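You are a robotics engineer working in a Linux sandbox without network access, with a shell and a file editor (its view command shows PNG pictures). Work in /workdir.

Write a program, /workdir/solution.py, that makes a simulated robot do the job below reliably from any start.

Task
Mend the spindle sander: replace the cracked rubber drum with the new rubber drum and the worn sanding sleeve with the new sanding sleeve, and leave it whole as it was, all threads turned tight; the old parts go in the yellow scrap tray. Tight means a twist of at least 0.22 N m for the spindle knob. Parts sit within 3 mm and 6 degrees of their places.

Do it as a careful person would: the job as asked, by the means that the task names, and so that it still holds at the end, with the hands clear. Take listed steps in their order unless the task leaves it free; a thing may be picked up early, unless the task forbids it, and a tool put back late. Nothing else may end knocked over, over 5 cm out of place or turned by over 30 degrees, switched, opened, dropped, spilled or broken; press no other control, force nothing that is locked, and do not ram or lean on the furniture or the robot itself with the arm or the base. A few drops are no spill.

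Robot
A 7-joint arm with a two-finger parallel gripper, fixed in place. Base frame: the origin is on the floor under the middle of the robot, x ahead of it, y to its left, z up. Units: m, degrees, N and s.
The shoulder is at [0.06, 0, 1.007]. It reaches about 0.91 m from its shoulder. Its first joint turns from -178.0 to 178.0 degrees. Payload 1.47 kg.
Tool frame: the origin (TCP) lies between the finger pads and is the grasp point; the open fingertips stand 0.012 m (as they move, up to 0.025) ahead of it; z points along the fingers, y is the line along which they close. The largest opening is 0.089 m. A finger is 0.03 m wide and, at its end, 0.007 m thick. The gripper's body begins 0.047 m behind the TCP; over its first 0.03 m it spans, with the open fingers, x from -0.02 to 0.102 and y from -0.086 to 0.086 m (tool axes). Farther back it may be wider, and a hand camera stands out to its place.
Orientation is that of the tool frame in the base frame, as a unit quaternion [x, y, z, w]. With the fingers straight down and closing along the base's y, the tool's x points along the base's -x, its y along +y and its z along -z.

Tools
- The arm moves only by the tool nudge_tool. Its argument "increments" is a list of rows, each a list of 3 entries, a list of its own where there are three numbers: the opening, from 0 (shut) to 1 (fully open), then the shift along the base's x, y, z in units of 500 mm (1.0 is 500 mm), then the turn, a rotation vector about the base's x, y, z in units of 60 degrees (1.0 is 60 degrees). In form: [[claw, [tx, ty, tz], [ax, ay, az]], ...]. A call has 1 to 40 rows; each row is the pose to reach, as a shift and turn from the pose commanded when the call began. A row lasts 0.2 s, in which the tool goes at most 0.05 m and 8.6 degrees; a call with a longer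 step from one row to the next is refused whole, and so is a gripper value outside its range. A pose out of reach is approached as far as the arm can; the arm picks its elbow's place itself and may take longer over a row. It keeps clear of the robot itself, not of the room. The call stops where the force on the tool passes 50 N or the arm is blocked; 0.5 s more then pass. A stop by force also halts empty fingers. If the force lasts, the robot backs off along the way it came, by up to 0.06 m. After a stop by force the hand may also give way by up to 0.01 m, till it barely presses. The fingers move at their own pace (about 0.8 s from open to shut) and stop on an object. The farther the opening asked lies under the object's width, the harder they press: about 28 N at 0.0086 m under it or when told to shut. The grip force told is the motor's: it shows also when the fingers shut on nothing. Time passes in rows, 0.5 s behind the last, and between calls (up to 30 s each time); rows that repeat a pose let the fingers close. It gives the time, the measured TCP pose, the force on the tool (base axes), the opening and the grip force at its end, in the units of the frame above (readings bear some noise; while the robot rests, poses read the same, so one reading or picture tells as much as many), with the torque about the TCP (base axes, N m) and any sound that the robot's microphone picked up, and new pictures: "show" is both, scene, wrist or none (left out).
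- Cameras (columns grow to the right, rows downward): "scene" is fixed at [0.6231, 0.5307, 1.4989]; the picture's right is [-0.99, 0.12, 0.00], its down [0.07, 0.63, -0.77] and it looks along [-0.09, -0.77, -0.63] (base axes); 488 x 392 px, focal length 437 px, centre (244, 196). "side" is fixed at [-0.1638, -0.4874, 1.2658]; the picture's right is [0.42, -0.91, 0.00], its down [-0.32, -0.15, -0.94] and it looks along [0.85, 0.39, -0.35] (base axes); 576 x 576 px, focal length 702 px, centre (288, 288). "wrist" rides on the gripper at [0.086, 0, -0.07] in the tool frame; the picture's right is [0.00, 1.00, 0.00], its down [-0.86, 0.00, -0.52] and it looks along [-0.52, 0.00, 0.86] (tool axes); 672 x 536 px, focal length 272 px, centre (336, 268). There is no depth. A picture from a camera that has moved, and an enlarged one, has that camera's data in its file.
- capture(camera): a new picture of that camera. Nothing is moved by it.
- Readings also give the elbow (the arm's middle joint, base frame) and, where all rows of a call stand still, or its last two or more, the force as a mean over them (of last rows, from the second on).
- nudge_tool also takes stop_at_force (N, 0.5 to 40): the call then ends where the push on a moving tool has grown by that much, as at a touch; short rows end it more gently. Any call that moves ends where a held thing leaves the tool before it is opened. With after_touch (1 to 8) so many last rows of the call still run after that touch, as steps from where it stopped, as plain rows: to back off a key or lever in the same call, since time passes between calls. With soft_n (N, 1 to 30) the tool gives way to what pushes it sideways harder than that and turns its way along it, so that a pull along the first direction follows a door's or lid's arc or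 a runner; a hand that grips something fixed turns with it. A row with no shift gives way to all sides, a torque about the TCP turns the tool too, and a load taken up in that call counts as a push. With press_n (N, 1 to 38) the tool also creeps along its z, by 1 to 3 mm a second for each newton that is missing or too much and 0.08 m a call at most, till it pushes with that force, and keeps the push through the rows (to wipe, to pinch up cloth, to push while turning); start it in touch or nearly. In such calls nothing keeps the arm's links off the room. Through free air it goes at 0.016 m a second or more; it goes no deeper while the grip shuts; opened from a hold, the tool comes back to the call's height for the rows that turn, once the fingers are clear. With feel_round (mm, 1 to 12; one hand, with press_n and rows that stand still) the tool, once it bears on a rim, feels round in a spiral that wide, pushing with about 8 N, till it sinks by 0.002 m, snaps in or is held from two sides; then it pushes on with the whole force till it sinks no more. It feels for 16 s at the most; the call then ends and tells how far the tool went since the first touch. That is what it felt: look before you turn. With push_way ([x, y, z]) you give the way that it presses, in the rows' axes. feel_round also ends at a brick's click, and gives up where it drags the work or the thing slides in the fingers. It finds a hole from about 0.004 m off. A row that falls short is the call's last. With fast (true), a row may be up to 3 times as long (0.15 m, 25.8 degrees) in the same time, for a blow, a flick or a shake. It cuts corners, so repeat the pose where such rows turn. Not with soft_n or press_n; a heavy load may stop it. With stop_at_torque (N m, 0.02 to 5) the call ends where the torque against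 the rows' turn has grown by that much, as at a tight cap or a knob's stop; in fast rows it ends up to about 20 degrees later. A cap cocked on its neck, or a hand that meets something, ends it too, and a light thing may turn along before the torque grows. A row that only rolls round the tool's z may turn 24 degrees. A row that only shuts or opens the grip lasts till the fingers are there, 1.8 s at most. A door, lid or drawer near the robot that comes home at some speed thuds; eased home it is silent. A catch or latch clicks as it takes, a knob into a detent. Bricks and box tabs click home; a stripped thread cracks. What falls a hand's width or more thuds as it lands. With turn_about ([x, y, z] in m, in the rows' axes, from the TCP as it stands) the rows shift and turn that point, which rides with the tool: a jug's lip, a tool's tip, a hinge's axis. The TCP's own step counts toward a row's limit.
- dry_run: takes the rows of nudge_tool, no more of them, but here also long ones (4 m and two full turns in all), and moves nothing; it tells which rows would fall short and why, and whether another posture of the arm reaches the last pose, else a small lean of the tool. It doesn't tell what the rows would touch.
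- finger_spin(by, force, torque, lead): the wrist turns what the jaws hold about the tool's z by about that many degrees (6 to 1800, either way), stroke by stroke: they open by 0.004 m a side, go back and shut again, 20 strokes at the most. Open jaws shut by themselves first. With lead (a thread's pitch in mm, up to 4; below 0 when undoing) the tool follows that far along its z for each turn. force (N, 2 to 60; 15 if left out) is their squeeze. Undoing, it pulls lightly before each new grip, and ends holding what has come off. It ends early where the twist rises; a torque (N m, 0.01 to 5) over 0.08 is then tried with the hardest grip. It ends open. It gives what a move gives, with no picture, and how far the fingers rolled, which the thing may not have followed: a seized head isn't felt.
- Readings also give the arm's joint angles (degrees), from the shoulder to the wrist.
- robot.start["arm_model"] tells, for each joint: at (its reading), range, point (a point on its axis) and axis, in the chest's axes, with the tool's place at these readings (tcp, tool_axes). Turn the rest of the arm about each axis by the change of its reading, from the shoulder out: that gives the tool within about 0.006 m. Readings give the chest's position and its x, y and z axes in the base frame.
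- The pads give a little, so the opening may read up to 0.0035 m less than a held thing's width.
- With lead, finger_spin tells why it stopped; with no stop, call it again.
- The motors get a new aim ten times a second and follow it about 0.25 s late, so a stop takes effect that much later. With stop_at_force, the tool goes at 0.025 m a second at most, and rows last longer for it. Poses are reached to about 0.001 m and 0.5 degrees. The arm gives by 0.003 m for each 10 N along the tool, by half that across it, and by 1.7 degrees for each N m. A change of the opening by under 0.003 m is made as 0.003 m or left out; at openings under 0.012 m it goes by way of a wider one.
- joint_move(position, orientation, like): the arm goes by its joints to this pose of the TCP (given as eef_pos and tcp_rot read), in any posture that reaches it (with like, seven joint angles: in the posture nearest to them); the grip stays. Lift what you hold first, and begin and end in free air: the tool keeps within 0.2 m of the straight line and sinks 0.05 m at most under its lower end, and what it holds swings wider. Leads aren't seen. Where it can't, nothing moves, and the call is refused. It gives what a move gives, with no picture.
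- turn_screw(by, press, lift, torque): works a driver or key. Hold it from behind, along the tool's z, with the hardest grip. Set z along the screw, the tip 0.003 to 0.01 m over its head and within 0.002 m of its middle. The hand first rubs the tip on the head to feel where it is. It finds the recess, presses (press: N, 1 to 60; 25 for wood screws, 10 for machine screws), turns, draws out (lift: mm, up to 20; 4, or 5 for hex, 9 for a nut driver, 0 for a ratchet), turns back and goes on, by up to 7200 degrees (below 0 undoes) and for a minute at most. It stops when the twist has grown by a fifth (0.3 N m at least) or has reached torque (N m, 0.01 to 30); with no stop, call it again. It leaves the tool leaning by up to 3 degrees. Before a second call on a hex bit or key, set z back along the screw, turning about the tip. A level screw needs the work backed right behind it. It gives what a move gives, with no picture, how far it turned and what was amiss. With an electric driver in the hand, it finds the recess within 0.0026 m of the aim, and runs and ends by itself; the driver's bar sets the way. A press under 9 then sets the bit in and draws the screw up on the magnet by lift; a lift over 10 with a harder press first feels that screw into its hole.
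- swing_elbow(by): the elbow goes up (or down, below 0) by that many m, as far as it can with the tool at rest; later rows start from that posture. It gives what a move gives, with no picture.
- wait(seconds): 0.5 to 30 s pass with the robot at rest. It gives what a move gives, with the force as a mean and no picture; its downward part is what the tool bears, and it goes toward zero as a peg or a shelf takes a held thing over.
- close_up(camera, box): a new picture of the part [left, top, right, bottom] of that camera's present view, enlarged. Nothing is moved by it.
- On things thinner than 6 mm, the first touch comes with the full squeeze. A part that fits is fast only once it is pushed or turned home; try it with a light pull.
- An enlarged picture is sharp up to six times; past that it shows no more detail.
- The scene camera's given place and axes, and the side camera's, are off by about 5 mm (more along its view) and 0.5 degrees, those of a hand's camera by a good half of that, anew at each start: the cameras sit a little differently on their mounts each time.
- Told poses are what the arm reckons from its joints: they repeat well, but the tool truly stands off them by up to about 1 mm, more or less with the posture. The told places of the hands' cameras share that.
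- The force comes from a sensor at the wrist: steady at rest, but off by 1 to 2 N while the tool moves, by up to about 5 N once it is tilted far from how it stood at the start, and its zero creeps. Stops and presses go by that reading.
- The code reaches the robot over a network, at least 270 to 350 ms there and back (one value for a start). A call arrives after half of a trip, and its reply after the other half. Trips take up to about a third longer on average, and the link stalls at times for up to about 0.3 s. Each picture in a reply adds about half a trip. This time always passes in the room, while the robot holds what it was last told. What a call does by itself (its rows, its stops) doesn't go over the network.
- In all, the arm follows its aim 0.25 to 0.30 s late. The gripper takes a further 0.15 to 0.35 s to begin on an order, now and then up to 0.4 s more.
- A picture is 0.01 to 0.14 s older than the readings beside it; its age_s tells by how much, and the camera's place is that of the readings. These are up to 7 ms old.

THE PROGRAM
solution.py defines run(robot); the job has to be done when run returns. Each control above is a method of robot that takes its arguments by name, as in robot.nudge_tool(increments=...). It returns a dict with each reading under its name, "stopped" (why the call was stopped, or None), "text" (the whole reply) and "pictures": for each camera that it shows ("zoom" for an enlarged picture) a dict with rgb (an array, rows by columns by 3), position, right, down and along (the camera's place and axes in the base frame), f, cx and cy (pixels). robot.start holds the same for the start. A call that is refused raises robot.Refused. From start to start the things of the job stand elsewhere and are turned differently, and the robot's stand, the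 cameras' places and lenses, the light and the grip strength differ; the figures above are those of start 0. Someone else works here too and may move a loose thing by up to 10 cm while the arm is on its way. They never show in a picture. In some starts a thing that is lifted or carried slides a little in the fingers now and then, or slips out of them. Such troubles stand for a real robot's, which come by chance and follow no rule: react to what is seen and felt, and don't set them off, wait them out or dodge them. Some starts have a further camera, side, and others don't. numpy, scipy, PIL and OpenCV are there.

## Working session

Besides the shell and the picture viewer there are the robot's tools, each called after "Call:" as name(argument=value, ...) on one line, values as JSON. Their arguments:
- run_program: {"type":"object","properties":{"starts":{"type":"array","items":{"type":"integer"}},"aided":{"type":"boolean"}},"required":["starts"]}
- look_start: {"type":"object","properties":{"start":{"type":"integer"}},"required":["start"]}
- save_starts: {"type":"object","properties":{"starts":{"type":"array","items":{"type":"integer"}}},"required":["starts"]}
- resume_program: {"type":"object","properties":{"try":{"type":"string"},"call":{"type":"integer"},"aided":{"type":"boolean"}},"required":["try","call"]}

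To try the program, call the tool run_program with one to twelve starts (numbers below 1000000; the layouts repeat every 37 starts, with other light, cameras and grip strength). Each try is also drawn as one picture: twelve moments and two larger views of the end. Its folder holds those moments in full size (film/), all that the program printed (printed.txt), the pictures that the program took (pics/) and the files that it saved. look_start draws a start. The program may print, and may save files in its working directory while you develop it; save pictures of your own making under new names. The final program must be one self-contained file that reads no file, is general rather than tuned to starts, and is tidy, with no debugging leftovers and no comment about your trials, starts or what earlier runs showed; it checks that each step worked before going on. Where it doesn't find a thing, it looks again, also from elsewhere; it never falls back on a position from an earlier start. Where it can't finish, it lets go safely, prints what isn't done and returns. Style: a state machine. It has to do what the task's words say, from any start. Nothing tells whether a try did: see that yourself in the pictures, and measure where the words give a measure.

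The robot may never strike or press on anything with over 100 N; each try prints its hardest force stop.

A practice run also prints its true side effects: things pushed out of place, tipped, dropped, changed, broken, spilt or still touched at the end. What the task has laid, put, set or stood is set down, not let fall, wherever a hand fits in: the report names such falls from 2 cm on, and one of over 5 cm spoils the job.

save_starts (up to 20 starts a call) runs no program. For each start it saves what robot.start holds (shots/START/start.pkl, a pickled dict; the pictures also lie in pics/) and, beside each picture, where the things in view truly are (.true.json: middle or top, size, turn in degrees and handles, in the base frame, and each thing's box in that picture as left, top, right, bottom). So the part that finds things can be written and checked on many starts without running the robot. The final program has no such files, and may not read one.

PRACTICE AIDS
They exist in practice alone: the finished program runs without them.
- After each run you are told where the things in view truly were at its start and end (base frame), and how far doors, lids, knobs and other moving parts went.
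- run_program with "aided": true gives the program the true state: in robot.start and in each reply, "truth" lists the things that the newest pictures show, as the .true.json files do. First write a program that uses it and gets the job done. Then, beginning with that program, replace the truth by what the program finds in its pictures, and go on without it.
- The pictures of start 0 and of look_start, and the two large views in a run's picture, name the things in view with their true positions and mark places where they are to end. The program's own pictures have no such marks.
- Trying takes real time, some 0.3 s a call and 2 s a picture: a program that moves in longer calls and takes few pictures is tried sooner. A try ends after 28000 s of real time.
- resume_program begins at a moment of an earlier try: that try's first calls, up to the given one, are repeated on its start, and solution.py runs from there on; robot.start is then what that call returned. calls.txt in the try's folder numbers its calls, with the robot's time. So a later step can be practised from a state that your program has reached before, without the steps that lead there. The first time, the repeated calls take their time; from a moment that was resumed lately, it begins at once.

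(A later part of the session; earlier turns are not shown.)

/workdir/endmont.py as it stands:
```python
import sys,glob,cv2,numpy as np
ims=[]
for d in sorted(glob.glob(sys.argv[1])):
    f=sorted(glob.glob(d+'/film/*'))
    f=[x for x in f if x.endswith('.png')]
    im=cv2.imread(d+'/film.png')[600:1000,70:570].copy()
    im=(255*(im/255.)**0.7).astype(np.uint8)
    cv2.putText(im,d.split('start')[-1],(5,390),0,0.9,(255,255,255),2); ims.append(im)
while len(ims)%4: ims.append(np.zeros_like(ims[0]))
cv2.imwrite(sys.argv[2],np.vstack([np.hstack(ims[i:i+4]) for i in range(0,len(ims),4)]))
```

View /workdir/v/end032.png

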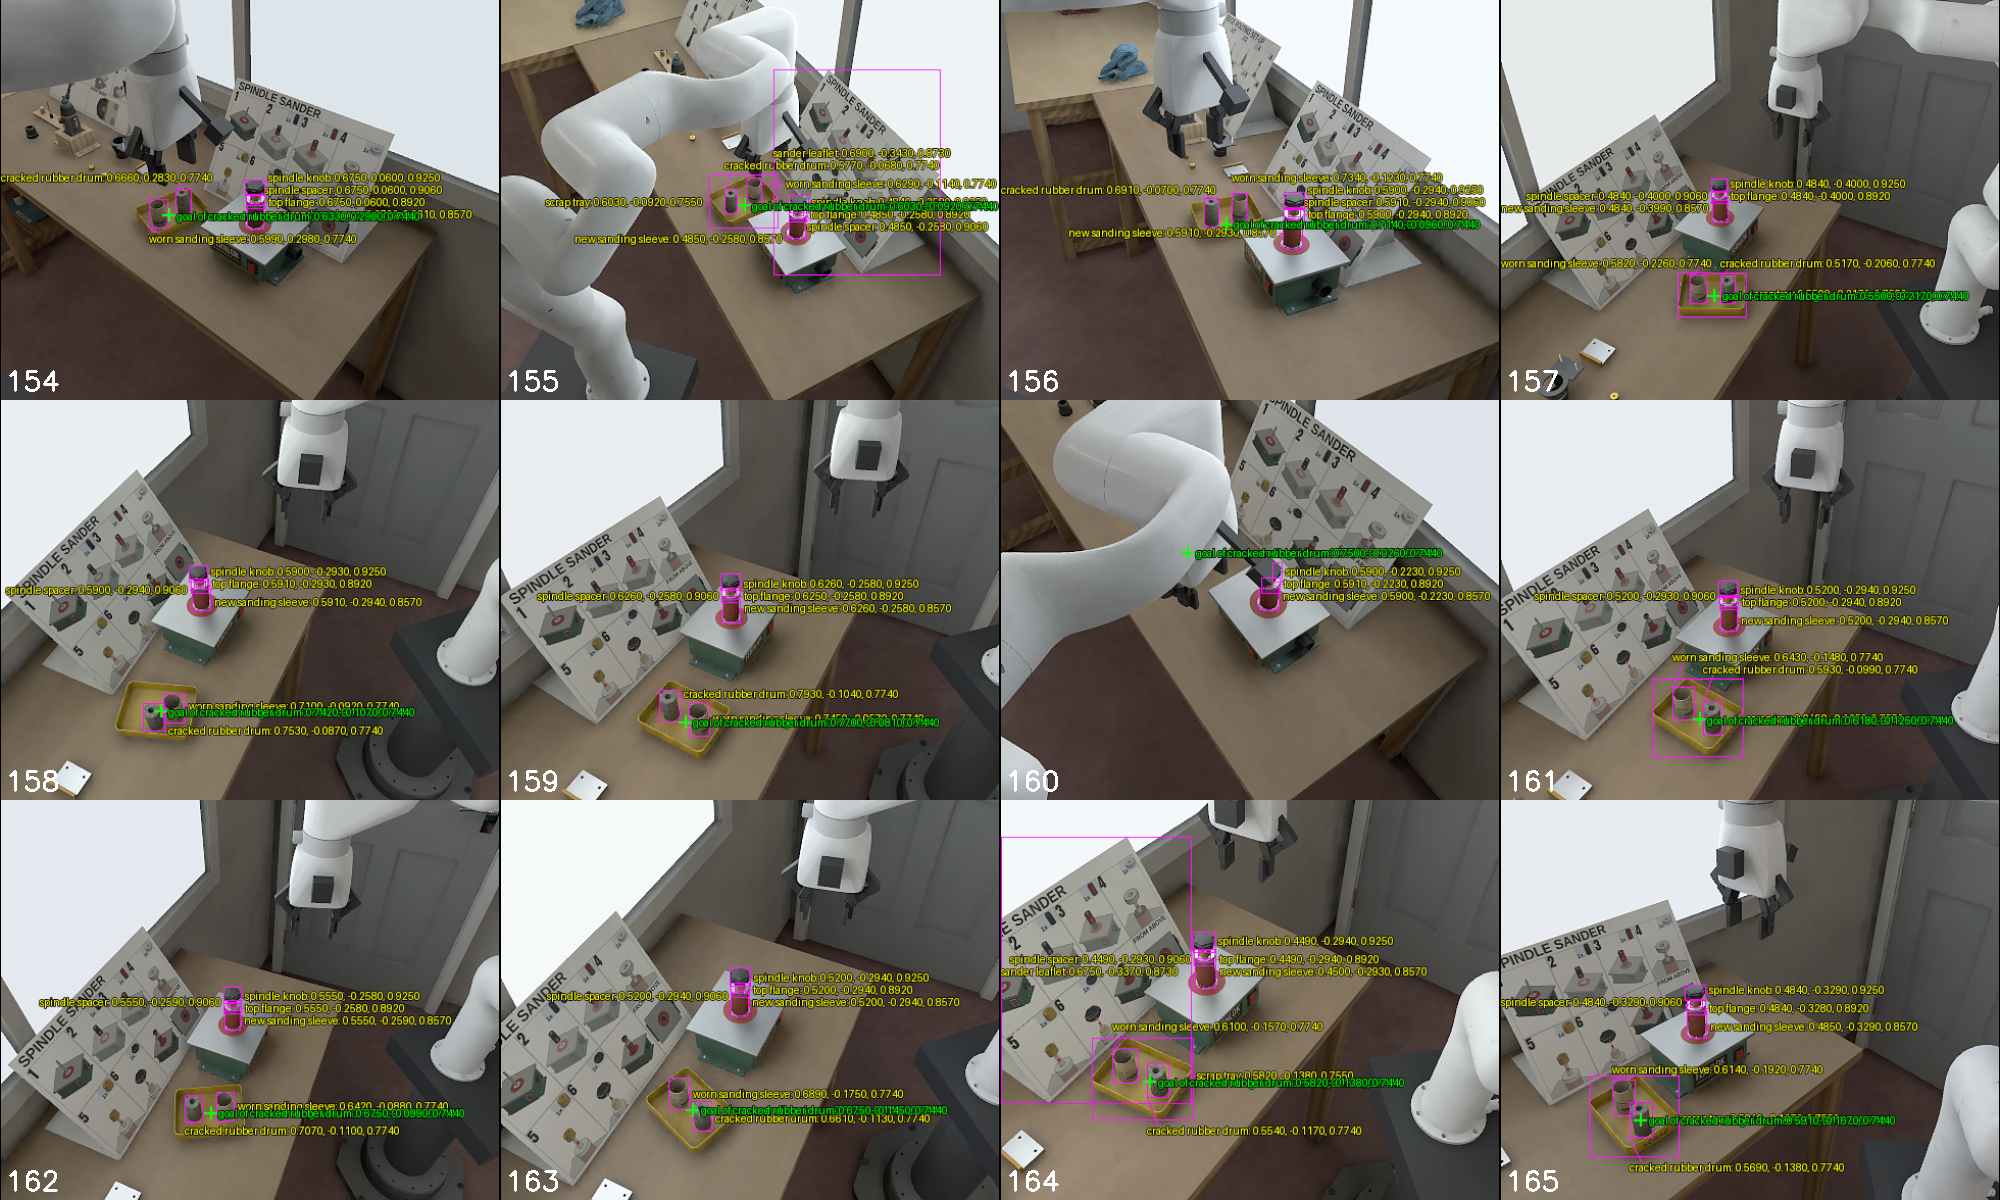

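Call:
run_program(starts=[166,167,168,169,170,171,172,173,174,175,176,177], aided=false)

```text
start 166: the program ran to its end; ended at 817 s after 263 calls; force stops 0; side effects: none; picture: runs/035_start166/film.png
truly, at the start (base frame, m): new rubber drum middle [0.335, -0.376, 0.77], turned 18.0 degrees; new sanding sleeve middle [0.38, -0.463, 0.77], turned -46.0 degrees; top flange middle [0.484, -0.329, 0.892], turned -135.0 degrees; spindle spacer middle [0.484, -0.329, 0.906], turned -135.0 degrees; spindle knob middle [0.484, -0.329, 0.925], turned -135.0 degrees; worn sanding sleeve middle [0.484, -0.329, 0.857], turned -135.0 degrees; yellow scrap tray top [0.53, -0.131, 0.744], turned -128.0 degrees; scrap tray middle [0.53, -0.131, 0.755], turned -128.0 degrees
truly, at the end (base frame, m): new rubber drum middle [0.484, -0.329, 0.857], turned 18.0 degrees; new sanding sleeve middle [0.484, -0.329, 0.857], turned -27.0 degrees; top flange middle [0.484, -0.328, 0.892], turned -135.0 degrees; spindle spacer middle [0.484, -0.329, 0.906], turned -136.0 degrees; spindle knob middle [0.484, -0.329, 0.925], turned -133.0 degrees; cracked rubber drum middle [0.555, -0.153, 0.774], turned -100.0 degrees; worn sanding sleeve middle [0.501, -0.111, 0.774], turned -112.0 degrees; yellow scrap tray top [0.53, -0.131, 0.744], turned -128.0 degrees; scrap tray middle [0.53, -0.131, 0.755], turned -128.0 degrees
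The spindle knob is set aside.
The spindle spacer is set aside.
The top flange is set aside.
The worn sanding sleeve is put in the scrap tray.
The cracked rubber drum is put in the scrap tray.
The new rubber drum is fitted on the spindle.
The new sanding sleeve has slid in the fingers.
The new sanding sleeve is fitted on the spindle.
The top flange is fitted on the spindle.
The spindle spacer is fitted on the spindle.
The spindle knob is fitted on the spindle.

start 167: the program ran to its end; ended at 872 s after 284 calls; force stops 0; side effects: none; picture: runs/035_start167/film.png
truly, at the start (base frame, m): new rubber drum middle [0.544, -0.467, 0.77], turned -102.0 degrees; new sanding sleeve middle [0.48, -0.319, 0.77], turned -143.0 degrees; top flange middle [0.626, -0.329, 0.892], turned -135.0 degrees; spindle spacer middle [0.626, -0.329, 0.906], turned -135.0 degrees; spindle knob middle [0.626, -0.329, 0.925], turned -135.0 degrees; worn sanding sleeve middle [0.626, -0.329, 0.857], turned -135.0 degrees; yellow scrap tray top [0.748, -0.153, 0.744], turned -153.0 degrees
truly, at the end (base frame, m): new rubber drum middle [0.626, -0.329, 0.857], turned -58.0 degrees; new sanding sleeve middle [0.626, -0.329, 0.857], turned -154.0 degrees; top flange middle [0.625, -0.329, 0.892], turned -151.0 degrees; spindle spacer middle [0.626, -0.329, 0.906], turned -136.0 degrees; spindle knob middle [0.626, -0.329, 0.925], turned -132.0 degrees; cracked rubber drum middle [0.763, -0.182, 0.774], turned -150.0 degrees; worn sanding sleeve middle [0.732, -0.123, 0.774], turned -115.0 degrees; yellow scrap tray top [0.748, -0.153, 0.744], turned -153.0 degrees
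The spindle knob is set aside.
The spindle spacer is set aside.
The top flange is set aside.
The worn sanding sleeve is put in the scrap tray.
The cracked rubber drum is put in the scrap tray.
The new rubber drum is fitted on the spindle.
PICK, new sanding sleeve: it is not where it was thought to be
The new sanding sleeve is fitted on the spindle.
The top flange is fitted on the spindle.
The spindle spacer is fitted on the spindle.
The spindle knob is fitted on the spindle.

start 168: the program ran to its end; ended at 875 s after 309 calls; force stops 0; side effects: none; picture: runs/035_start168/film.png
truly, at the start (base frame, m): new rubber drum middle [0.436, -0.458, 0.77], turned 67.0 degrees; new sanding sleeve middle [0.625, -0.602, 0.77], turned -23.0 degrees; top flange middle [0.59, -0.364, 0.892], turned -135.0 degrees; spindle spacer middle [0.59, -0.364, 0.906], turned -135.0 degrees; spindle knob middle [0.59, -0.364, 0.925], turned -135.0 degrees; worn sanding sleeve middle [0.59, -0.364, 0.857], turned -135.0 degrees; yellow scrap tray top [0.747, -0.165, 0.744], turned -162.0 degrees
truly, at the end (base frame, m): new rubber drum middle [0.591, -0.365, 0.857], turned 83.0 degrees; new sanding sleeve middle [0.591, -0.365, 0.857], turned 48.0 degrees; top flange middle [0.591, -0.364, 0.892], turned -137.0 degrees; spindle spacer middle [0.591, -0.365, 0.906], turned -136.0 degrees; spindle knob middle [0.59, -0.364, 0.925], turned -134.0 degrees; cracked rubber drum middle [0.725, -0.169, 0.774], turned 64.0 degrees; worn sanding sleeve middle [0.736, -0.132, 0.774], turned -112.0 degrees; yellow scrap tray top [0.747, -0.165, 0.744], turned -162.0 degrees
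The spindle knob is set aside.
The spindle spacer is set aside.
The top flange is set aside.
The worn sanding sleeve is put in the scrap tray.
The cracked rubber drum is put in the scrap tray.
The new rubber drum is fitted on the spindle.
The new sanding sleeve is fitted on the spindle.
The top flange is fitted on the spindle.
The spindle spacer is fitted on the spindle.
The spindle knob is fitted on the spindle.

start 169: the program ran to its end; ended at 895 s after 272 calls; force stops 0; side effects: none; picture: runs/035_start169/film.png
truly, at the start (base frame, m): new rubber drum middle [0.345, -0.476, 0.77], turned -72.0 degrees; new sanding sleeve middle [0.424, -0.506, 0.77], turned 133.0 degrees; top flange middle [0.449, -0.294, 0.892], turned -135.0 degrees; spindle spacer middle [0.449, -0.294, 0.906], turned -135.0 degrees; spindle knob middle [0.449, -0.294, 0.925], turned -135.0 degrees; worn sanding sleeve middle [0.449, -0.294, 0.857], turned -135.0 degrees; yellow scrap tray top [0.579, -0.134, 0.744], turned -133.0 degrees
truly, at the end (base frame, m): new rubber drum middle [0.449, -0.294, 0.857], turned -65.0 degrees; new sanding sleeve middle [0.449, -0.294, 0.857], turned 151.0 degrees; top flange middle [0.449, -0.294, 0.892], turned -136.0 degrees; spindle spacer middle [0.449, -0.294, 0.906], turned -136.0 degrees; spindle knob middle [0.449, -0.294, 0.925], turned 43.0 degrees; cracked rubber drum middle [0.553, -0.11, 0.774], turned -100.0 degrees; worn sanding sleeve middle [0.605, -0.157, 0.774], turned -114.0 degrees; yellow scrap tray top [0.579, -0.134, 0.744], turned -133.0 degrees; scrap tray middle [0.579, -0.134, 0.755], turned -133.0 degrees; sander leaflet middle [0.682, -0.37, 0.873], turned -134.0 degrees
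The spindle knob has slid in the fingers.
The spindle knob is set aside.
The spindle spacer is set aside.
The top flange is set aside.
The worn sanding sleeve is put in the scrap tray.
The cracked rubber drum is put in the scrap tray.
The new rubber drum is fitted on the spindle.
The new sanding sleeve is fitted on the spindle.
The top flange is fitted on the spindle.
The spindle spacer is fitted on the spindle.
PICK, spindle knob: it is not where it was thought to be
The spindle knob is fitted on the spindle.

start 170: the program ran to its end; ended at 849 s after 269 calls; force stops 0; side effects: none; picture: runs/035_start170/film.png
truly, at the start (base frame, m): new rubber drum middle [0.333, -0.339, 0.77], turned 51.0 degrees; new sanding sleeve middle [0.327, -0.454, 0.77], turned -162.0 degrees; top flange middle [0.484, -0.258, 0.892], turned -135.0 degrees; spindle spacer middle [0.484, -0.258, 0.906], turned -135.0 degrees; spindle knob middle [0.484, -0.258, 0.925], turned -135.0 degrees; worn sanding sleeve middle [0.484, -0.258, 0.857], turned -135.0 degrees; yellow scrap tray top [0.592, -0.09, 0.744], turned -127.0 degrees
truly, at the end (base frame, m): new rubber drum middle [0.485, -0.258, 0.857], turned 91.0 degrees; new sanding sleeve middle [0.484, -0.258, 0.857], turned -133.0 degrees; top flange middle [0.484, -0.258, 0.892], turned -137.0 degrees; spindle spacer middle [0.484, -0.258, 0.906], turned -137.0 degrees; spindle knob middle [0.484, -0.258, 0.925], turned -133.0 degrees; cracked rubber drum middle [0.563, -0.069, 0.774], turned -97.0 degrees; worn sanding sleeve middle [0.621, -0.107, 0.774], turned -114.0 degrees; yellow scrap tray top [0.592, -0.09, 0.744], turned -127.0 degrees; sander leaflet middle [0.681, -0.365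, 0.873], turned -134.0 degrees; scrap tray middle [0.592, -0.09, 0.755], turned -127.0 degrees
The spindle knob is set aside.
The spindle spacer is set aside.
The top flange is set aside.
The worn sanding sleeve is put in the scrap tray.
The cracked rubber drum is put in the scrap tray.
PICK, new rubber drum: it is not where it was thought to be
The new rubber drum is fitted on the spindle.
The new sanding sleeve is fitted on the spindle.
The top flange is fitted on the spindle.
The spindle spacer is fitted on the spindle.
The spindle knob is fitted on the spindle.

start 171: the program ran to its end; ended at 808 s after 260 calls; force stops 0; side effects: none; picture: runs/035_start171/film.png
truly, at the start (base frame, m): new rubber drum middle [0.405, -0.363, 0.77], turned -81.0 degrees; new sanding sleeve middle [0.431, -0.42, 0.77], turned 132.0 degrees; top flange middle [0.555, -0.258, 0.892], turned -135.0 degrees; spindle spacer middle [0.555, -0.258, 0.906], turned -135.0 degrees; spindle knob middle [0.555, -0.258, 0.925], turned -135.0 degrees; worn sanding sleeve middle [0.555, -0.258, 0.857], turned -135.0 degrees; yellow scrap tray top [0.61, -0.064, 0.744], turned -128.0 degrees
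truly, at the end (base frame, m): new rubber drum middle [0.555, -0.258, 0.857], turned -93.0 degrees; new sanding sleeve middle [0.556, -0.258, 0.857], turned 153.0 degrees; top flange middle [0.555, -0.258, 0.892], turned -135.0 degrees; spindle spacer middle [0.555, -0.258, 0.906], turned -135.0 degrees; spindle knob middle [0.555, -0.258, 0.925], turned 174.0 degrees; cracked rubber drum middle [0.584, -0.042, 0.774], turned -112.0 degrees; worn sanding sleeve middle [0.636, -0.086, 0.774], turned -116.0 degrees; yellow scrap tray top [0.61, -0.064, 0.744], turned -128.0 degrees; scrap tray middle [0.61, -0.064, 0.755], turned -128.0 degrees
The spindle knob has slid in the fingers.
The spindle knob is set aside.
The spindle spacer is set aside.
The top flange is set aside.
The worn sanding sleeve is put in the scrap tray.
The cracked rubber drum is put in the scrap tray.
The new rubber drum is fitted on the spindle.
The new sanding sleeve is fitted on the spindle.
The top flange is fitted on the spindle.
The spindle spacer is fitted on the spindle.
The spindle knob is fitted on the spindle.

start 172: the program ran to its end; ended at 889 s after 280 calls; force stops 0; side effects: none; picture: runs/035_start172/film.png
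truly, at the start (base frame, m): new rubber drum middle [0.528, -0.379, 0.77], turned -69.0 degrees; new sanding sleeve middle [0.448, -0.369, 0.77], turned -116.0 degrees; top flange middle [0.59, -0.223, 0.892], turned -135.0 degrees; spindle spacer middle [0.59, -0.223, 0.906], turned -135.0 degrees; spindle knob middle [0.59, -0.223, 0.925], turned -135.0 degrees; worn sanding sleeve middle [0.59, -0.223, 0.857], turned -135.0 degrees; yellow scrap tray top [0.717, -0.055, 0.744], turned -111.0 degrees
truly, at the end (base frame, m): new rubber drum middle [0.591, -0.223, 0.857], turned -62.0 degrees; new sanding sleeve middle [0.591, -0.222, 0.857], turned -102.0 degrees; top flange middle [0.59, -0.223, 0.892], turned -94.0 degrees; spindle spacer middle [0.591, -0.223, 0.906], turned -133.0 degrees; spindle knob middle [0.59, -0.223, 0.925], turned 118.0 degrees; cracked rubber drum middle [0.684, -0.043, 0.774], turned -101.0 degrees; worn sanding sleeve middle [0.748, -0.068, 0.774], turned -118.0 degrees; yellow scrap tray top [0.717, -0.055, 0.744], turned -111.0 degrees
The spindle knob has slid in the fingers.
The spindle knob is set aside.
The spindle spacer is set aside.
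The top flange is set aside.
The worn sanding sleeve is put in the scrap tray.
The cracked rubber drum is put in the scrap tray.
The new rubber drum has slid in the fingers.
The new rubber drum is fitted on the spindle.
The new sanding sleeve is fitted on the spindle.
PICK, top flange: it is not where it was thought to be
The top flange is fitted on the spindle.
The spindle spacer is fitted on the spindle.
The spindle knob is fitted on the spindle.

start 173: the program ran to its end; ended at 834 s after 264 calls; force stops 0; side effects: none; picture: runs/035_start173/film.png
truly, at the start (base frame, m): new rubber drum middle [0.45, -0.479, 0.77], turned 170.0 degrees; new sanding sleeve middle [0.343, -0.431, 0.77], turned 87.0 degrees; top flange middle [0.52, -0.294, 0.892], turned -135.0 degrees; spindle spacer middle [0.52, -0.294, 0.906], turned -135.0 degrees; spindle knob middle [0.52, -0.294, 0.925], turned -135.0 degrees; worn sanding sleeve middle [0.52, -0.294, 0.857], turned -135.0 degrees; yellow scrap tray top [0.613, -0.108, 0.744], turned -149.0 degrees
truly, at the end (base frame, m): new rubber drum middle [0.519, -0.294, 0.857], turned -172.0 degrees; new sanding sleeve middle [0.519, -0.294, 0.857], turned 111.0 degrees; top flange middle [0.519, -0.294, 0.892], turned -139.0 degrees; spindle spacer middle [0.52, -0.294, 0.906], turned -135.0 degrees; spindle knob middle [0.52, -0.294, 0.925], turned -125.0 degrees; cracked rubber drum middle [0.594, -0.079, 0.774], turned -112.0 degrees; worn sanding sleeve middle [0.63, -0.137, 0.774], turned -115.0 degrees; yellow scrap tray top [0.613, -0.108, 0.744], turned -149.0 degrees; scrap tray middle [0.613, -0.108, 0.755], turned -149.0 degrees
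The spindle knob is set aside.
The spindle spacer is set aside.
The top flange is set aside.
The worn sanding sleeve has slid in the fingers.
The worn sanding sleeve is put in the scrap tray.
The cracked rubber drum is put in the scrap tray.
The new rubber drum is fitted on the spindle.
The new sanding sleeve is fitted on the spindle.
The top flange is fitted on the spindle.
The spindle spacer is fitted on the spindle.
The spindle knob is fitted on the spindle.

start 174: the program ran to its end; ended at 853 s after 267 calls; force stops 0; side effects: none; picture: runs/035_start174/film.png
truly, at the start (base frame, m): new rubber drum middle [0.331, -0.454, 0.77], turned -129.0 degrees; new sanding sleeve middle [0.369, -0.547, 0.77], turned 116.0 degrees; top flange middle [0.484, -0.329, 0.892], turned -135.0 degrees; spindle spacer middle [0.484, -0.329, 0.906], turned -135.0 degrees; spindle knob middle [0.484, -0.329, 0.925], turned -135.0 degrees; worn sanding sleeve middle [0.484, -0.329, 0.857], turned -135.0 degrees; yellow scrap tray top [0.639, -0.13, 0.744], turned -169.0 degrees
truly, at the end (base frame, m): new rubber drum middle [0.484, -0.329, 0.857], turned -104.0 degrees; new sanding sleeve middle [0.484, -0.329, 0.857], turned 131.0 degrees; top flange middle [0.485, -0.329, 0.892], turned -135.0 degrees; spindle spacer middle [0.484, -0.329, 0.906], turned -135.0 degrees; spindle knob middle [0.484, -0.329, 0.925], turned -137.0 degrees; cracked rubber drum middle [0.633, -0.096, 0.774], turned -105.0 degrees; worn sanding sleeve middle [0.646, -0.163, 0.774], turned -113.0 degrees; yellow scrap tray top [0.639, -0.13, 0.744], turned -169.0 degrees
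The spindle knob is set aside.
The spindle spacer is set aside.
The top flange is set aside.
The worn sanding sleeve is put in the scrap tray.
The cracked rubber drum is put in the scrap tray.
The new rubber drum is fitted on the spindle.
The new sanding sleeve is fitted on the spindle.
The top flange is fitted on the spindle.
The spindle spacer is fitted on the spindle.
The spindle knob is fitted on the spindle.

start 175: the program ran to its end; ended at 874 s after 310 calls; force stops 0; side effects: none; picture: runs/035_start175/film.png
truly, at the start (base frame, m): new rubber drum middle [0.484, -0.591, 0.77], turned 0.0 degrees; new sanding sleeve middle [0.345, -0.547, 0.77], turned -178.0 degrees; top flange middle [0.555, -0.4, 0.892], turned -135.0 degrees; spindle spacer middle [0.555, -0.4, 0.906], turned -135.0 degrees; spindle knob middle [0.555, -0.4, 0.925], turned -135.0 degrees; worn sanding sleeve middle [0.555, -0.4, 0.857], turned -135.0 degrees; yellow scrap tray top [0.652, -0.215, 0.744], turned -118.0 degrees
truly, at the end (base frame, m): new rubber drum middle [0.556, -0.399, 0.857], turned 44.0 degrees; new sanding sleeve middle [0.556, -0.399, 0.857], turned -163.0 degrees; top flange middle [0.555, -0.4, 0.892], turned -136.0 degrees; spindle spacer middle [0.555, -0.4, 0.906], turned -136.0 degrees; spindle knob middle [0.555, -0.4, 0.925], turned -140.0 degrees; cracked rubber drum middle [0.622, -0.197, 0.774], turned -115.0 degrees; worn sanding sleeve middle [0.681, -0.231, 0.774], turned -117.0 degrees; yellow scrap tray top [0.652, -0.215, 0.744], turned -118.0 degrees
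The spindle knob is set aside.
The spindle spacer is set aside.
The top flange is set aside.
The worn sanding sleeve is put in the scrap tray.
The cracked rubber drum is put in the scrap tray.
The new rubber drum is fitted on the spindle.
The new sanding sleeve is fitted on the spindle.
The top flange is fitted on the spindle.
The spindle spacer is fitted on the spindle.
The spindle knob is fitted on the spindle.

start 176: the program ran to its end; ended at 905 s after 325 calls; force stops 0; side effects: none; picture: runs/035_start176/film.png
truly, at the start (base frame, m): new rubber drum middle [0.584, -0.528, 0.77], turned 10.0 degrees; new sanding sleeve middle [0.429, -0.36, 0.77], turned 23.0 degrees; top flange middle [0.555, -0.258, 0.892], turned -135.0 degrees; spindle spacer middle [0.555, -0.258, 0.906], turned -135.0 degrees; spindle knob middle [0.555, -0.258, 0.925], turned -135.0 degrees; worn sanding sleeve middle [0.555, -0.258, 0.857], turned -135.0 degrees; yellow scrap tray top [0.664, -0.107, 0.744], turned -131.0 degrees; scrap tray middle [0.664, -0.107, 0.755], turned -131.0 degrees
truly, at the end (base frame, m): new rubber drum middle [0.555, -0.259, 0.857], turned 56.0 degrees; new sanding sleeve middle [0.555, -0.259, 0.857], turned 40.0 degrees; top flange middle [0.555, -0.259, 0.892], turned -136.0 degrees; spindle spacer middle [0.555, -0.259, 0.906], turned -135.0 degrees; spindle knob middle [0.555, -0.258, 0.925], turned 173.0 degrees; cracked rubber drum middle [0.639, -0.081, 0.774], turned -116.0 degrees; worn sanding sleeve middle [0.689, -0.129, 0.774], turned -118.0 degrees; yellow scrap tray top [0.664, -0.107, 0.744], turned -131.0 degrees
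The spindle knob is set aside.
The spindle spacer is set aside.
The top flange is set aside.
The worn sanding sleeve is put in the scrap tray.
The cracked rubber drum is put in the scrap tray.
The new rubber drum is fitted on the spindle.
The new sanding sleeve is fitted on the spindle.
The top flange is fitted on the spindle.
The spindle spacer is fitted on the spindle.
The spindle knob is fitted on the spindle.

start 177: the program ran to its end; ended at 835 s after 273 calls; force stops 0; side effects: none; picture: runs/035_start177/film.png
truly, at the start (base frame, m): new rubber drum middle [0.421, -0.399, 0.77], turned -79.0 degrees; new sanding sleeve middle [0.359, -0.157, 0.77], turned 173.0 degrees; top flange middle [0.555, -0.188, 0.892], turned -135.0 degrees; spindle spacer middle [0.555, -0.188, 0.906], turned -135.0 degrees; spindle knob middle [0.555, -0.188, 0.925], turned -135.0 degrees; worn sanding sleeve middle [0.555, -0.188, 0.857], turned -135.0 degrees; yellow scrap tray top [0.635, 0.038, 0.744], turned -167.0 degrees
truly, at the end (base frame, m): new rubber drum middle [0.555, -0.187, 0.857], turned -53.0 degrees; new sanding sleeve middle [0.555, -0.187, 0.857], turned -180.0 degrees; top flange middle [0.555, -0.187, 0.892], turned -135.0 degrees; spindle spacer middle [0.555, -0.188, 0.906], turned -134.0 degrees; spindle knob middle [0.555, -0.188, 0.925], turned -179.0 degrees; cracked rubber drum middle [0.627, 0.072, 0.774], turned -107.0 degrees; worn sanding sleeve middle [0.641, 0.005, 0.774], turned -114.0 degrees; yellow scrap tray top [0.635, 0.038, 0.744], turned -167.0 degrees; sander leaflet middle [0.688, -0.333, 0.873], turned -136.0 degrees
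The spindle knob has slid in the fingers.
The spindle knob is set aside.
The spindle spacer is set aside.
The top flange is set aside.
The worn sanding sleeve is put in the scrap tray.
The cracked rubber drum is put in the scrap tray.
The new rubber drum is fitted on the spindle.
The new sanding sleeve is fitted on the spindle.
The top flange is fitted on the spindle.
The spindle spacer is fitted on the spindle.
The spindle knob is fitted on the spindle.
```

Call:
run_program(starts=[178,179,180,181,182,183,184,185,186,187,188,189], aided=false)

```text
start 178: the program ran to its end; ended at 834 s after 266 calls; force stops 0; side effects: none; picture: runs/036_start178/film.png
truly, at the start (base frame, m): new rubber drum middle [0.367, -0.462, 0.77], turned -155.0 degrees; new sanding sleeve middle [0.35, -0.543, 0.77], turned 149.0 degrees; top flange middle [0.52, -0.364, 0.892], turned -135.0 degrees; spindle spacer middle [0.52, -0.364, 0.906], turned -135.0 degrees; spindle knob middle [0.52, -0.364, 0.925], turned -135.0 degrees; worn sanding sleeve middle [0.52, -0.364, 0.857], turned -135.0 degrees; yellow scrap tray top [0.689, -0.16, 0.744], turned -134.0 degrees
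truly, at the end (base frame, m): new rubber drum middle [0.519, -0.364, 0.857], turned -135.0 degrees; new sanding sleeve middle [0.519, -0.364, 0.857], turned 173.0 degrees; top flange middle [0.52, -0.364, 0.892], turned -135.0 degrees; spindle spacer middle [0.52, -0.364, 0.906], turned -136.0 degrees; spindle knob middle [0.52, -0.364, 0.925], turned 159.0 degrees; cracked rubber drum middle [0.666, -0.134, 0.774], turned -109.0 degrees; worn sanding sleeve middle [0.716, -0.181, 0.774], turned -114.0 degrees; yellow scrap tray top [0.689, -0.16, 0.744], turned -134.0 degrees
The spindle knob has slid in the fingers.
The spindle knob has slid in the fingers.
The spindle knob is set aside.
The spindle spacer is set aside.
The top flange is set aside.
The worn sanding sleeve has slid in the fingers.
The worn sanding sleeve is put in the scrap tray.
The cracked rubber drum is put in the scrap tray.
The new rubber drum is fitted on the spindle.
The new sanding sleeve is fitted on the spindle.
The top flange is fitted on the spindle.
The spindle spacer is fitted on the spindle.
The spindle knob has slid in the fingers.
The spindle knob is fitted on the spindle.

start 179: the program ran to its end; ended at 838 s after 271 calls; force stops 0; side effects: none; picture: runs/036_start179/film.png
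truly, at the start (base frame, m): new rubber drum middle [0.397, -0.465, 0.77], turned 12.0 degrees; new sanding sleeve middle [0.423, -0.565, 0.77], turned 115.0 degrees; top flange middle [0.555, -0.4, 0.892], turned -135.0 degrees; spindle spacer middle [0.555, -0.4, 0.906], turned -135.0 degrees; spindle knob middle [0.555, -0.4, 0.925], turned -135.0 degrees; worn sanding sleeve middle [0.555, -0.4, 0.857], turned -135.0 degrees; yellow scrap tray top [0.625, -0.189, 0.744], turned -126.0 degrees
truly, at the end (base frame, m): new rubber drum middle [0.555, -0.399, 0.857], turned 13.0 degrees; new sanding sleeve middle [0.555, -0.4, 0.857], turned 133.0 degrees; top flange middle [0.555, -0.4, 0.892], turned -136.0 degrees; spindle spacer middle [0.555, -0.4, 0.906], turned -154.0 degrees; spindle knob middle [0.555, -0.4, 0.925], turned -143.0 degrees; cracked rubber drum middle [0.654, -0.208, 0.774], turned -101.0 degrees; worn sanding sleeve middle [0.599, -0.166, 0.774], turned -113.0 degrees; yellow scrap tray top [0.625, -0.189, 0.744], turned -126.0 degrees
The spindle knob is set aside.
PLACE, spindle spacer: it slipped out of the fingers
The spindle spacer is set aside.
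The top flange is set aside.
The worn sanding sleeve is put in the scrap tray.
The cracked rubber drum is put in the scrap tray.
The new rubber drum is fitted on the spindle.
The new sanding sleeve is fitted on the spindle.
The top flange is fitted on the spindle.
The spindle spacer is fitted on the spindle.
The spindle knob is fitted on the spindle.

start 180: the program ran to its end; ended at 930 s after 327 calls; force stops 0; side effects: none; picture: runs/036_start180/film.png
truly, at the start (base frame, m): new rubber drum middle [0.496, -0.166, 0.77], turned 49.0 degrees; new sanding sleeve middle [0.633, -0.541, 0.77], turned 65.0 degrees; top flange middle [0.626, -0.258, 0.892], turned -135.0 degrees; spindle spacer middle [0.626, -0.258, 0.906], turned -135.0 degrees; spindle knob middle [0.626, -0.258, 0.925], turned -135.0 degrees; worn sanding sleeve middle [0.626, -0.258, 0.857], turned -135.0 degrees; yellow scrap tray top [0.651, -0.084, 0.744], turned -97.0 degrees
truly, at the end (base frame, m): new rubber drum middle [0.626, -0.259, 0.857], turned 49.0 degrees; new sanding sleeve middle [0.626, -0.259, 0.857], turned 120.0 degrees; top flange middle [0.626, -0.259, 0.892], turned -133.0 degrees; spindle spacer middle [0.626, -0.258, 0.906], turned -134.0 degrees; spindle knob middle [0.626, -0.258, 0.925], turned -140.0 degrees; cracked rubber drum middle [0.616, -0.079, 0.774], turned -118.0 degrees; worn sanding sleeve middle [0.684, -0.087, 0.774], turned -118.0 degrees; yellow scrap tray top [0.651, -0.084, 0.744], turned -97.0 degrees; scrap tray middle [0.651, -0.084, 0.755], turned -97.0 degrees
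The spindle knob has slid in the fingers.
The spindle knob is set aside.
The spindle spacer is set aside.
The top flange is set aside.
The worn sanding sleeve is put in the scrap tray.
The cracked rubber drum is put in the scrap tray.
The new rubber drum is fitted on the spindle.
The new sanding sleeve is fitted on the spindle.
The top flange is fitted on the spindle.
The spindle spacer is fitted on the spindle.
PICK, spindle knob: it is not where it was thought to be
The spindle knob is fitted on the spindle.

start 181: the program ran to its end; ended at 859 s after 279 calls; force stops 0; side effects: none; picture: runs/036_start181/film.png
truly, at the start (base frame, m): new rubber drum middle [0.331, -0.286, 0.77], turned -174.0 degrees; new sanding sleeve middle [0.335, -0.424, 0.77], turned -169.0 degrees; top flange middle [0.52, -0.294, 0.892], turned -135.0 degrees; spindle spacer middle [0.52, -0.294, 0.906], turned -135.0 degrees; spindle knob middle [0.52, -0.294, 0.925], turned -135.0 degrees; worn sanding sleeve middle [0.52, -0.294, 0.857], turned -135.0 degrees; yellow scrap tray top [0.645, -0.142, 0.744], turned -126.0 degrees
truly, at the end (base frame, m): new rubber drum middle [0.52, -0.294, 0.857], turned -175.0 degrees; new sanding sleeve middle [0.519, -0.294, 0.857], turned -144.0 degrees; top flange middle [0.52, -0.294, 0.892], turned -139.0 degrees; spindle spacer middle [0.52, -0.294, 0.906], turned -137.0 degrees; spindle knob middle [0.52, -0.294, 0.925], turned -130.0 degrees; cracked rubber drum middle [0.615, -0.122, 0.774], turned -102.0 degrees; worn sanding sleeve middle [0.673, -0.158, 0.774], turned -116.0 degrees; yellow scrap tray top [0.645, -0.142, 0.744], turned -126.0 degrees
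The spindle knob is set aside.
The spindle spacer is set aside.
The top flange is set aside.
The worn sanding sleeve is put in the scrap tray.
The cracked rubber drum is put in the scrap tray.
The new rubber drum is fitted on the spindle.
The new sanding sleeve is fitted on the spindle.
The top flange is fitted on the spindle.
The spindle spacer is fitted on the spindle.
The spindle knob has slid in the fingers.
The spindle knob is fitted on the spindle.

start 182: the program ran to its end; ended at 1032 s after 367 calls; force stops 0; side effects: none; picture: runs/036_start182/film.png
truly, at the start (base frame, m): new rubber drum middle [0.188, 0.476, 0.77], turned 112.0 degrees; new sanding sleeve middle [0.428, 0.453, 0.77], turned -32.0 degrees; top flange middle [0.223, 0.59, 0.892], turned -45.0 degrees; spindle spacer middle [0.223, 0.59, 0.906], turned -45.0 degrees; spindle knob middle [0.223, 0.59, 0.925], turned -45.0 degrees; worn sanding sleeve middle [0.223, 0.59, 0.857], turned -45.0 degrees; yellow scrap tray top [0.03, 0.779, 0.744], turned -39.0 degrees
truly, at the end (base frame, m): new rubber drum middle [0.223, 0.591, 0.857], turned 53.0 degrees; new sanding sleeve middle [0.223, 0.591, 0.857], turned -7.0 degrees; top flange middle [0.223, 0.59, 0.892], turned -44.0 degrees; spindle spacer middle [0.223, 0.591, 0.906], turned -69.0 degrees; spindle knob middle [0.223, 0.59, 0.925], turned -21.0 degrees; cracked rubber drum middle [0.052, 0.805, 0.774], turned -59.0 degrees; worn sanding sleeve middle [0.009, 0.752, 0.774], turned -71.0 degrees; yellow scrap tray top [0.03, 0.779, 0.744], turned -39.0 degrees
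The spindle knob is set aside.
The spindle spacer is set aside.
The top flange is set aside.
The worn sanding sleeve is put in the scrap tray.
The cracked rubber drum has slid in the fingers.
The cracked rubber drum is put in the scrap tray.
The new rubber drum is fitted on the spindle.
The new sanding sleeve is fitted on the spindle.
The top flange is fitted on the spindle.
LIFT, spindle spacer: it slipped out of the fingers
The spindle spacer is fitted on the spindle.
The spindle knob is fitted on the spindle.

start 183: the program ran to its end; ended at 882 s after 291 calls; force stops 0; side effects: none; picture: runs/036_start183/film.png
truly, at the start (base frame, m): new rubber drum middle [0.616, 0.01, 0.77], turned -24.0 degrees; new sanding sleeve middle [0.705, -0.055, 0.77], turned -41.0 degrees; top flange middle [0.675, 0.16, 0.892], turned -90.0 degrees; spindle spacer middle [0.675, 0.16, 0.906], turned -90.0 degrees; spindle knob middle [0.675, 0.16, 0.925], turned -90.0 degrees; worn sanding sleeve middle [0.675, 0.16, 0.857], turned -90.0 degrees; yellow scrap tray top [0.649, 0.421, 0.744], turned -64.0 degrees
truly, at the end (base frame, m): new rubber drum middle [0.675, 0.16, 0.857], turned -57.0 degrees; new sanding sleeve middle [0.675, 0.16, 0.857], turned -20.0 degrees; top flange middle [0.675, 0.16, 0.892], turned -94.0 degrees; spindle spacer middle [0.675, 0.16, 0.906], turned -78.0 degrees; spindle knob middle [0.675, 0.16, 0.925], turned -147.0 degrees; cracked rubber drum middle [0.663, 0.403, 0.774], turned 169.0 degrees; worn sanding sleeve middle [0.617, 0.407, 0.774], turned -68.0 degrees; yellow scrap tray top [0.649, 0.421, 0.744], turned -64.0 degrees
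The spindle knob has slid in the fingers.
The spindle knob is set aside.
The spindle spacer is set aside.
LIFT, top flange: it slipped out of the fingers
The top flange is set aside.
The worn sanding sleeve is put in the scrap tray.
The cracked rubber drum has slid in the fingers.
The cracked rubber drum has slid in the fingers.
The cracked rubber drum is put in the scrap tray.
The new rubber drum is fitted on the spindle.
The new sanding sleeve has slid in the fingers.
The new sanding sleeve is fitted on the spindle.
The top flange is fitted on the spindle.
The spindle spacer is fitted on the spindle.
The spindle knob is fitted on the spindle.

start 184: the program ran to its end; ended at 873 s after 277 calls; force stops 0; side effects: none; picture: runs/036_start184/film.png
truly, at the start (base frame, m): new rubber drum middle [0.319, -0.446, 0.77], turned 39.0 degrees; new sanding sleeve middle [0.41, -0.538, 0.77], turned 135.0 degrees; top flange middle [0.52, -0.435, 0.892], turned -135.0 degrees; spindle spacer middle [0.52, -0.435, 0.906], turned -135.0 degrees; spindle knob middle [0.52, -0.435, 0.925], turned -135.0 degrees; worn sanding sleeve middle [0.52, -0.435, 0.857], turned -135.0 degrees; yellow scrap tray top [0.683, -0.274, 0.744], turned -133.0 degrees
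truly, at the end (base frame, m): new rubber drum middle [0.52, -0.435, 0.857], turned 11.0 degrees; new sanding sleeve middle [0.52, -0.435, 0.857], turned 148.0 degrees; top flange middle [0.52, -0.435, 0.892], turned -135.0 degrees; spindle spacer middle [0.52, -0.435, 0.906], turned -135.0 degrees; spindle knob middle [0.52, -0.435, 0.925], turned -145.0 degrees; cracked rubber drum middle [0.668, -0.288, 0.774], turned 108.0 degrees; worn sanding sleeve middle [0.659, -0.25, 0.774], turned -115.0 degrees; yellow scrap tray top [0.683, -0.274, 0.744], turned -133.0 degrees
The spindle knob is set aside.
The spindle spacer is set aside.
The top flange is set aside.
The worn sanding sleeve is put in the scrap tray.
The cracked rubber drum has slid in the fingers.
The cracked rubber drum is put in the scrap tray.
The new rubber drum is fitted on the spindle.
The new sanding sleeve is fitted on the spindle.
The top flange is fitted on the spindle.
The spindle spacer is fitted on the spindle.
PICK, spindle knob: it is not where it was thought to be
The spindle knob is fitted on the spindle.

start 185: the program ran to its end; ended at 821 s after 267 calls; force stops 0; side effects: none; picture: runs/036_start185/film.png
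truly, at the start (base frame, m): new rubber drum middle [0.431, -0.288, 0.77], turned -67.0 degrees; new sanding sleeve middle [0.488, -0.411, 0.77], turned -141.0 degrees; top flange middle [0.59, -0.223, 0.892], turned -135.0 degrees; spindle spacer middle [0.59, -0.223, 0.906], turned -135.0 degrees; spindle knob middle [0.59, -0.223, 0.925], turned -135.0 degrees; worn sanding sleeve middle [0.59, -0.223, 0.857], turned -135.0 degrees; yellow scrap tray top [0.708, -0.027, 0.744], turned -129.0 degrees
truly, at the end (base frame, m): new rubber drum middle [0.591, -0.223, 0.857], turned -52.0 degrees; new sanding sleeve middle [0.591, -0.223, 0.857], turned -123.0 degrees; top flange middle [0.59, -0.223, 0.892], turned -131.0 degrees; spindle spacer middle [0.59, -0.223, 0.906], turned -132.0 degrees; spindle knob middle [0.59, -0.223, 0.925], turned 178.0 degrees; cracked rubber drum middle [0.681, -0.004, 0.774], turned -113.0 degrees; worn sanding sleeve middle [0.736, -0.047, 0.774], turned -117.0 degrees; yellow scrap tray top [0.708, -0.027, 0.744], turned -129.0 degrees
The spindle knob is set aside.
The spindle spacer is set aside.
The top flange is set aside.
The worn sanding sleeve is put in the scrap tray.
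The cracked rubber drum is put in the scrap tray.
The new rubber drum is fitted on the spindle.
The new sanding sleeve is fitted on the spindle.
The top flange is fitted on the spindle.
The spindle spacer is fitted on the spindle.
The spindle knob is fitted on the spindle.

start 186: the program ran to its end; ended at 886 s after 315 calls; force stops 0; side effects: none; picture: runs/036_start186/film.png
truly, at the start (base frame, m): new rubber drum middle [0.276, -0.36, 0.77], turned 118.0 degrees; new sanding sleeve middle [0.511, -0.595, 0.77], turned -87.0 degrees; top flange middle [0.484, -0.4, 0.892], turned -135.0 degrees; spindle spacer middle [0.484, -0.4, 0.906], turned -135.0 degrees; spindle knob middle [0.484, -0.4, 0.925], turned -135.0 degrees; worn sanding sleeve middle [0.484, -0.4, 0.857], turned -135.0 degrees; yellow scrap tray top [0.551, -0.227, 0.744], turned -112.0 degrees
truly, at the end (base frame, m): new rubber drum middle [0.484, -0.4, 0.857], turned 133.0 degrees; new sanding sleeve middle [0.484, -0.4, 0.857], turned -51.0 degrees; top flange middle [0.485, -0.399, 0.892], turned -135.0 degrees; spindle spacer middle [0.485, -0.4, 0.906], turned -135.0 degrees; spindle knob middle [0.484, -0.4, 0.925], turned -145.0 degrees; cracked rubber drum middle [0.581, -0.241, 0.774], turned -114.0 degrees; worn sanding sleeve middle [0.519, -0.214, 0.774], turned -123.0 degrees; yellow scrap tray top [0.551, -0.227, 0.744], turned -112.0 degrees; scrap tray middle [0.551, -0.227, 0.755], turned -112.0 degrees
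The spindle knob is set aside.
The spindle spacer is set aside.
The top flange is set aside.
The worn sanding sleeve has slid in the fingers.
The worn sanding sleeve is put in the scrap tray.
The cracked rubber drum is put in the scrap tray.
The new rubber drum is fitted on the spindle.
The new sanding sleeve is fitted on the spindle.
The top flange is fitted on the spindle.
The spindle spacer is fitted on the spindle.
The spindle knob is fitted on the spindle.

start 187: the program ran to its end; ended at 808 s after 259 calls; force stops 0; side effects: none; picture: runs/036_start187/film.png
truly, at the start (base frame, m): new rubber drum middle [0.504, -0.427, 0.77], turned -27.0 degrees; new sanding sleeve middle [0.359, -0.291, 0.77], turned -82.0 degrees; top flange middle [0.59, -0.293, 0.892], turned -135.0 degrees; spindle spacer middle [0.59, -0.293, 0.906], turned -135.0 degrees; spindle knob middle [0.59, -0.293, 0.925], turned -135.0 degrees; worn sanding sleeve middle [0.59, -0.293, 0.857], turned -135.0 degrees; yellow scrap tray top [0.722, -0.118, 0.744], turned -126.0 degrees
truly, at the end (base frame, m): new rubber drum middle [0.59, -0.293, 0.857], turned -15.0 degrees; new sanding sleeve middle [0.59, -0.293, 0.857], turned -67.0 degrees; top flange middle [0.59, -0.294, 0.892], turned -137.0 degrees; spindle spacer middle [0.59, -0.293, 0.906], turned -121.0 degrees; spindle knob middle [0.59, -0.293, 0.925], turned -129.0 degrees; cracked rubber drum middle [0.736, -0.154, 0.774], turned -118.0 degrees; worn sanding sleeve middle [0.694, -0.097, 0.774], turned -111.0 degrees; yellow scrap tray top [0.722, -0.118, 0.744], turned -126.0 degrees
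The spindle knob is set aside.
The spindle spacer is set aside.
The top flange is set aside.
The worn sanding sleeve is put in the scrap tray.
The cracked rubber drum is put in the scrap tray.
The new rubber drum is fitted on the spindle.
The new sanding sleeve is fitted on the spindle.
The top flange is fitted on the spindle.
The spindle spacer is fitted on the spindle.
The spindle knob is fitted on the spindle.

start 188: the program ran to its end; ended at 879 s after 304 calls; force stops 0; side effects: none; picture: runs/036_start188/film.png
truly, at the start (base frame, m): new rubber drum middle [0.249, -0.331, 0.77], turned -37.0 degrees; new sanding sleeve middle [0.378, -0.465, 0.77], turned 43.0 degrees; top flange middle [0.449, -0.294, 0.892], turned -135.0 degrees; spindle spacer middle [0.449, -0.294, 0.906], turned -135.0 degrees; spindle knob middle [0.449, -0.294, 0.925], turned -135.0 degrees; worn sanding sleeve middle [0.449, -0.294, 0.857], turned -135.0 degrees; yellow scrap tray top [0.563, -0.088, 0.744], turned -114.0 degrees; scrap tray middle [0.563, -0.088, 0.755], turned -114.0 degrees
truly, at the end (base frame, m): new rubber drum middle [0.449, -0.294, 0.857], turned -12.0 degrees; new sanding sleeve middle [0.449, -0.294, 0.857], turned 62.0 degrees; top flange middle [0.449, -0.294, 0.892], turned -135.0 degrees; spindle spacer middle [0.449, -0.294, 0.906], turned -73.0 degrees; spindle knob middle [0.449, -0.294, 0.925], turned -174.0 degrees; cracked rubber drum middle [0.532, -0.072, 0.774], turned -108.0 degrees; worn sanding sleeve middle [0.595, -0.1, 0.774], turned -109.0 degrees; yellow scrap tray top [0.563, -0.088, 0.744], turned -114.0 degrees; sander leaflet middle [0.667, -0.351, 0.873], turned -137.0 degrees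; scrap tray middle [0.563, -0.088, 0.755], turned -114.0 degrees
The spindle knob is set aside.
The spindle spacer is set aside.
The top flange is set aside.
The worn sanding sleeve is put in the scrap tray.
The cracked rubber drum is put in the scrap tray.
The new rubber drum is fitted on the spindle.
The new sanding sleeve is fitted on the spindle.
The top flange is fitted on the spindle.
PICK, spindle spacer: it is not where it was thought to be
The spindle spacer has slid in the fingers.
The spindle spacer is fitted on the spindle.
The spindle knob is fitted on the spindle.

start 189: the program ran to its end; ended at 886 s after 291 calls; force stops 0; side effects: none; picture: runs/036_start189/film.png
truly, at the start (base frame, m): new rubber drum middle [0.298, -0.361, 0.77], turned -117.0 degrees; new sanding sleeve middle [0.422, -0.505, 0.77], turned 126.0 degrees; top flange middle [0.449, -0.294, 0.892], turned -135.0 degrees; spindle spacer middle [0.449, -0.294, 0.906], turned -135.0 degrees; spindle knob middle [0.449, -0.294, 0.925], turned -135.0 degrees; worn sanding sleeve middle [0.449, -0.294, 0.857], turned -135.0 degrees; yellow scrap tray top [0.572, -0.091, 0.744], turned -111.0 degrees
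truly, at the end (base frame, m): new rubber drum middle [0.449, -0.294, 0.857], turned -103.0 degrees; new sanding sleeve middle [0.449, -0.294, 0.857], turned 131.0 degrees; top flange middle [0.449, -0.294, 0.892], turned -137.0 degrees; spindle spacer middle [0.449, -0.294, 0.906], turned -144.0 degrees; spindle knob middle [0.449, -0.294, 0.925], turned -144.0 degrees; cracked rubber drum middle [0.54, -0.078, 0.774], turned -109.0 degrees; worn sanding sleeve middle [0.604, -0.101, 0.774], turned -111.0 degrees; yellow scrap tray top [0.572, -0.091, 0.744], turned -111.0 degrees; sander leaflet middle [0.668, -0.36, 0.873], turned -133.0 degrees
The spindle knob is set aside.
The spindle spacer is set aside.
The top flange is set aside.
The worn sanding sleeve has slid in the fingers.
The worn sanding sleeve is put in the scrap tray.
The cracked rubber drum is put in the scrap tray.
The new rubber drum is fitted on the spindle.
LIFT, new sanding sleeve: it slipped out of the fingers
The new sanding sleeve is fitted on the spindle.
The top flange is fitted on the spindle.
The spindle spacer is fitted on the spindle.
The spindle knob is fitted on the spindle.
```

```bash
cd /workdir && python3 endmont.py 'runs/035_start*' v/end035.png && python3 endmont.py 'runs/036_start*' v/end036.png && cmp solution.py runs/036_start189/solution.py && echo same
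```

```text
same
```

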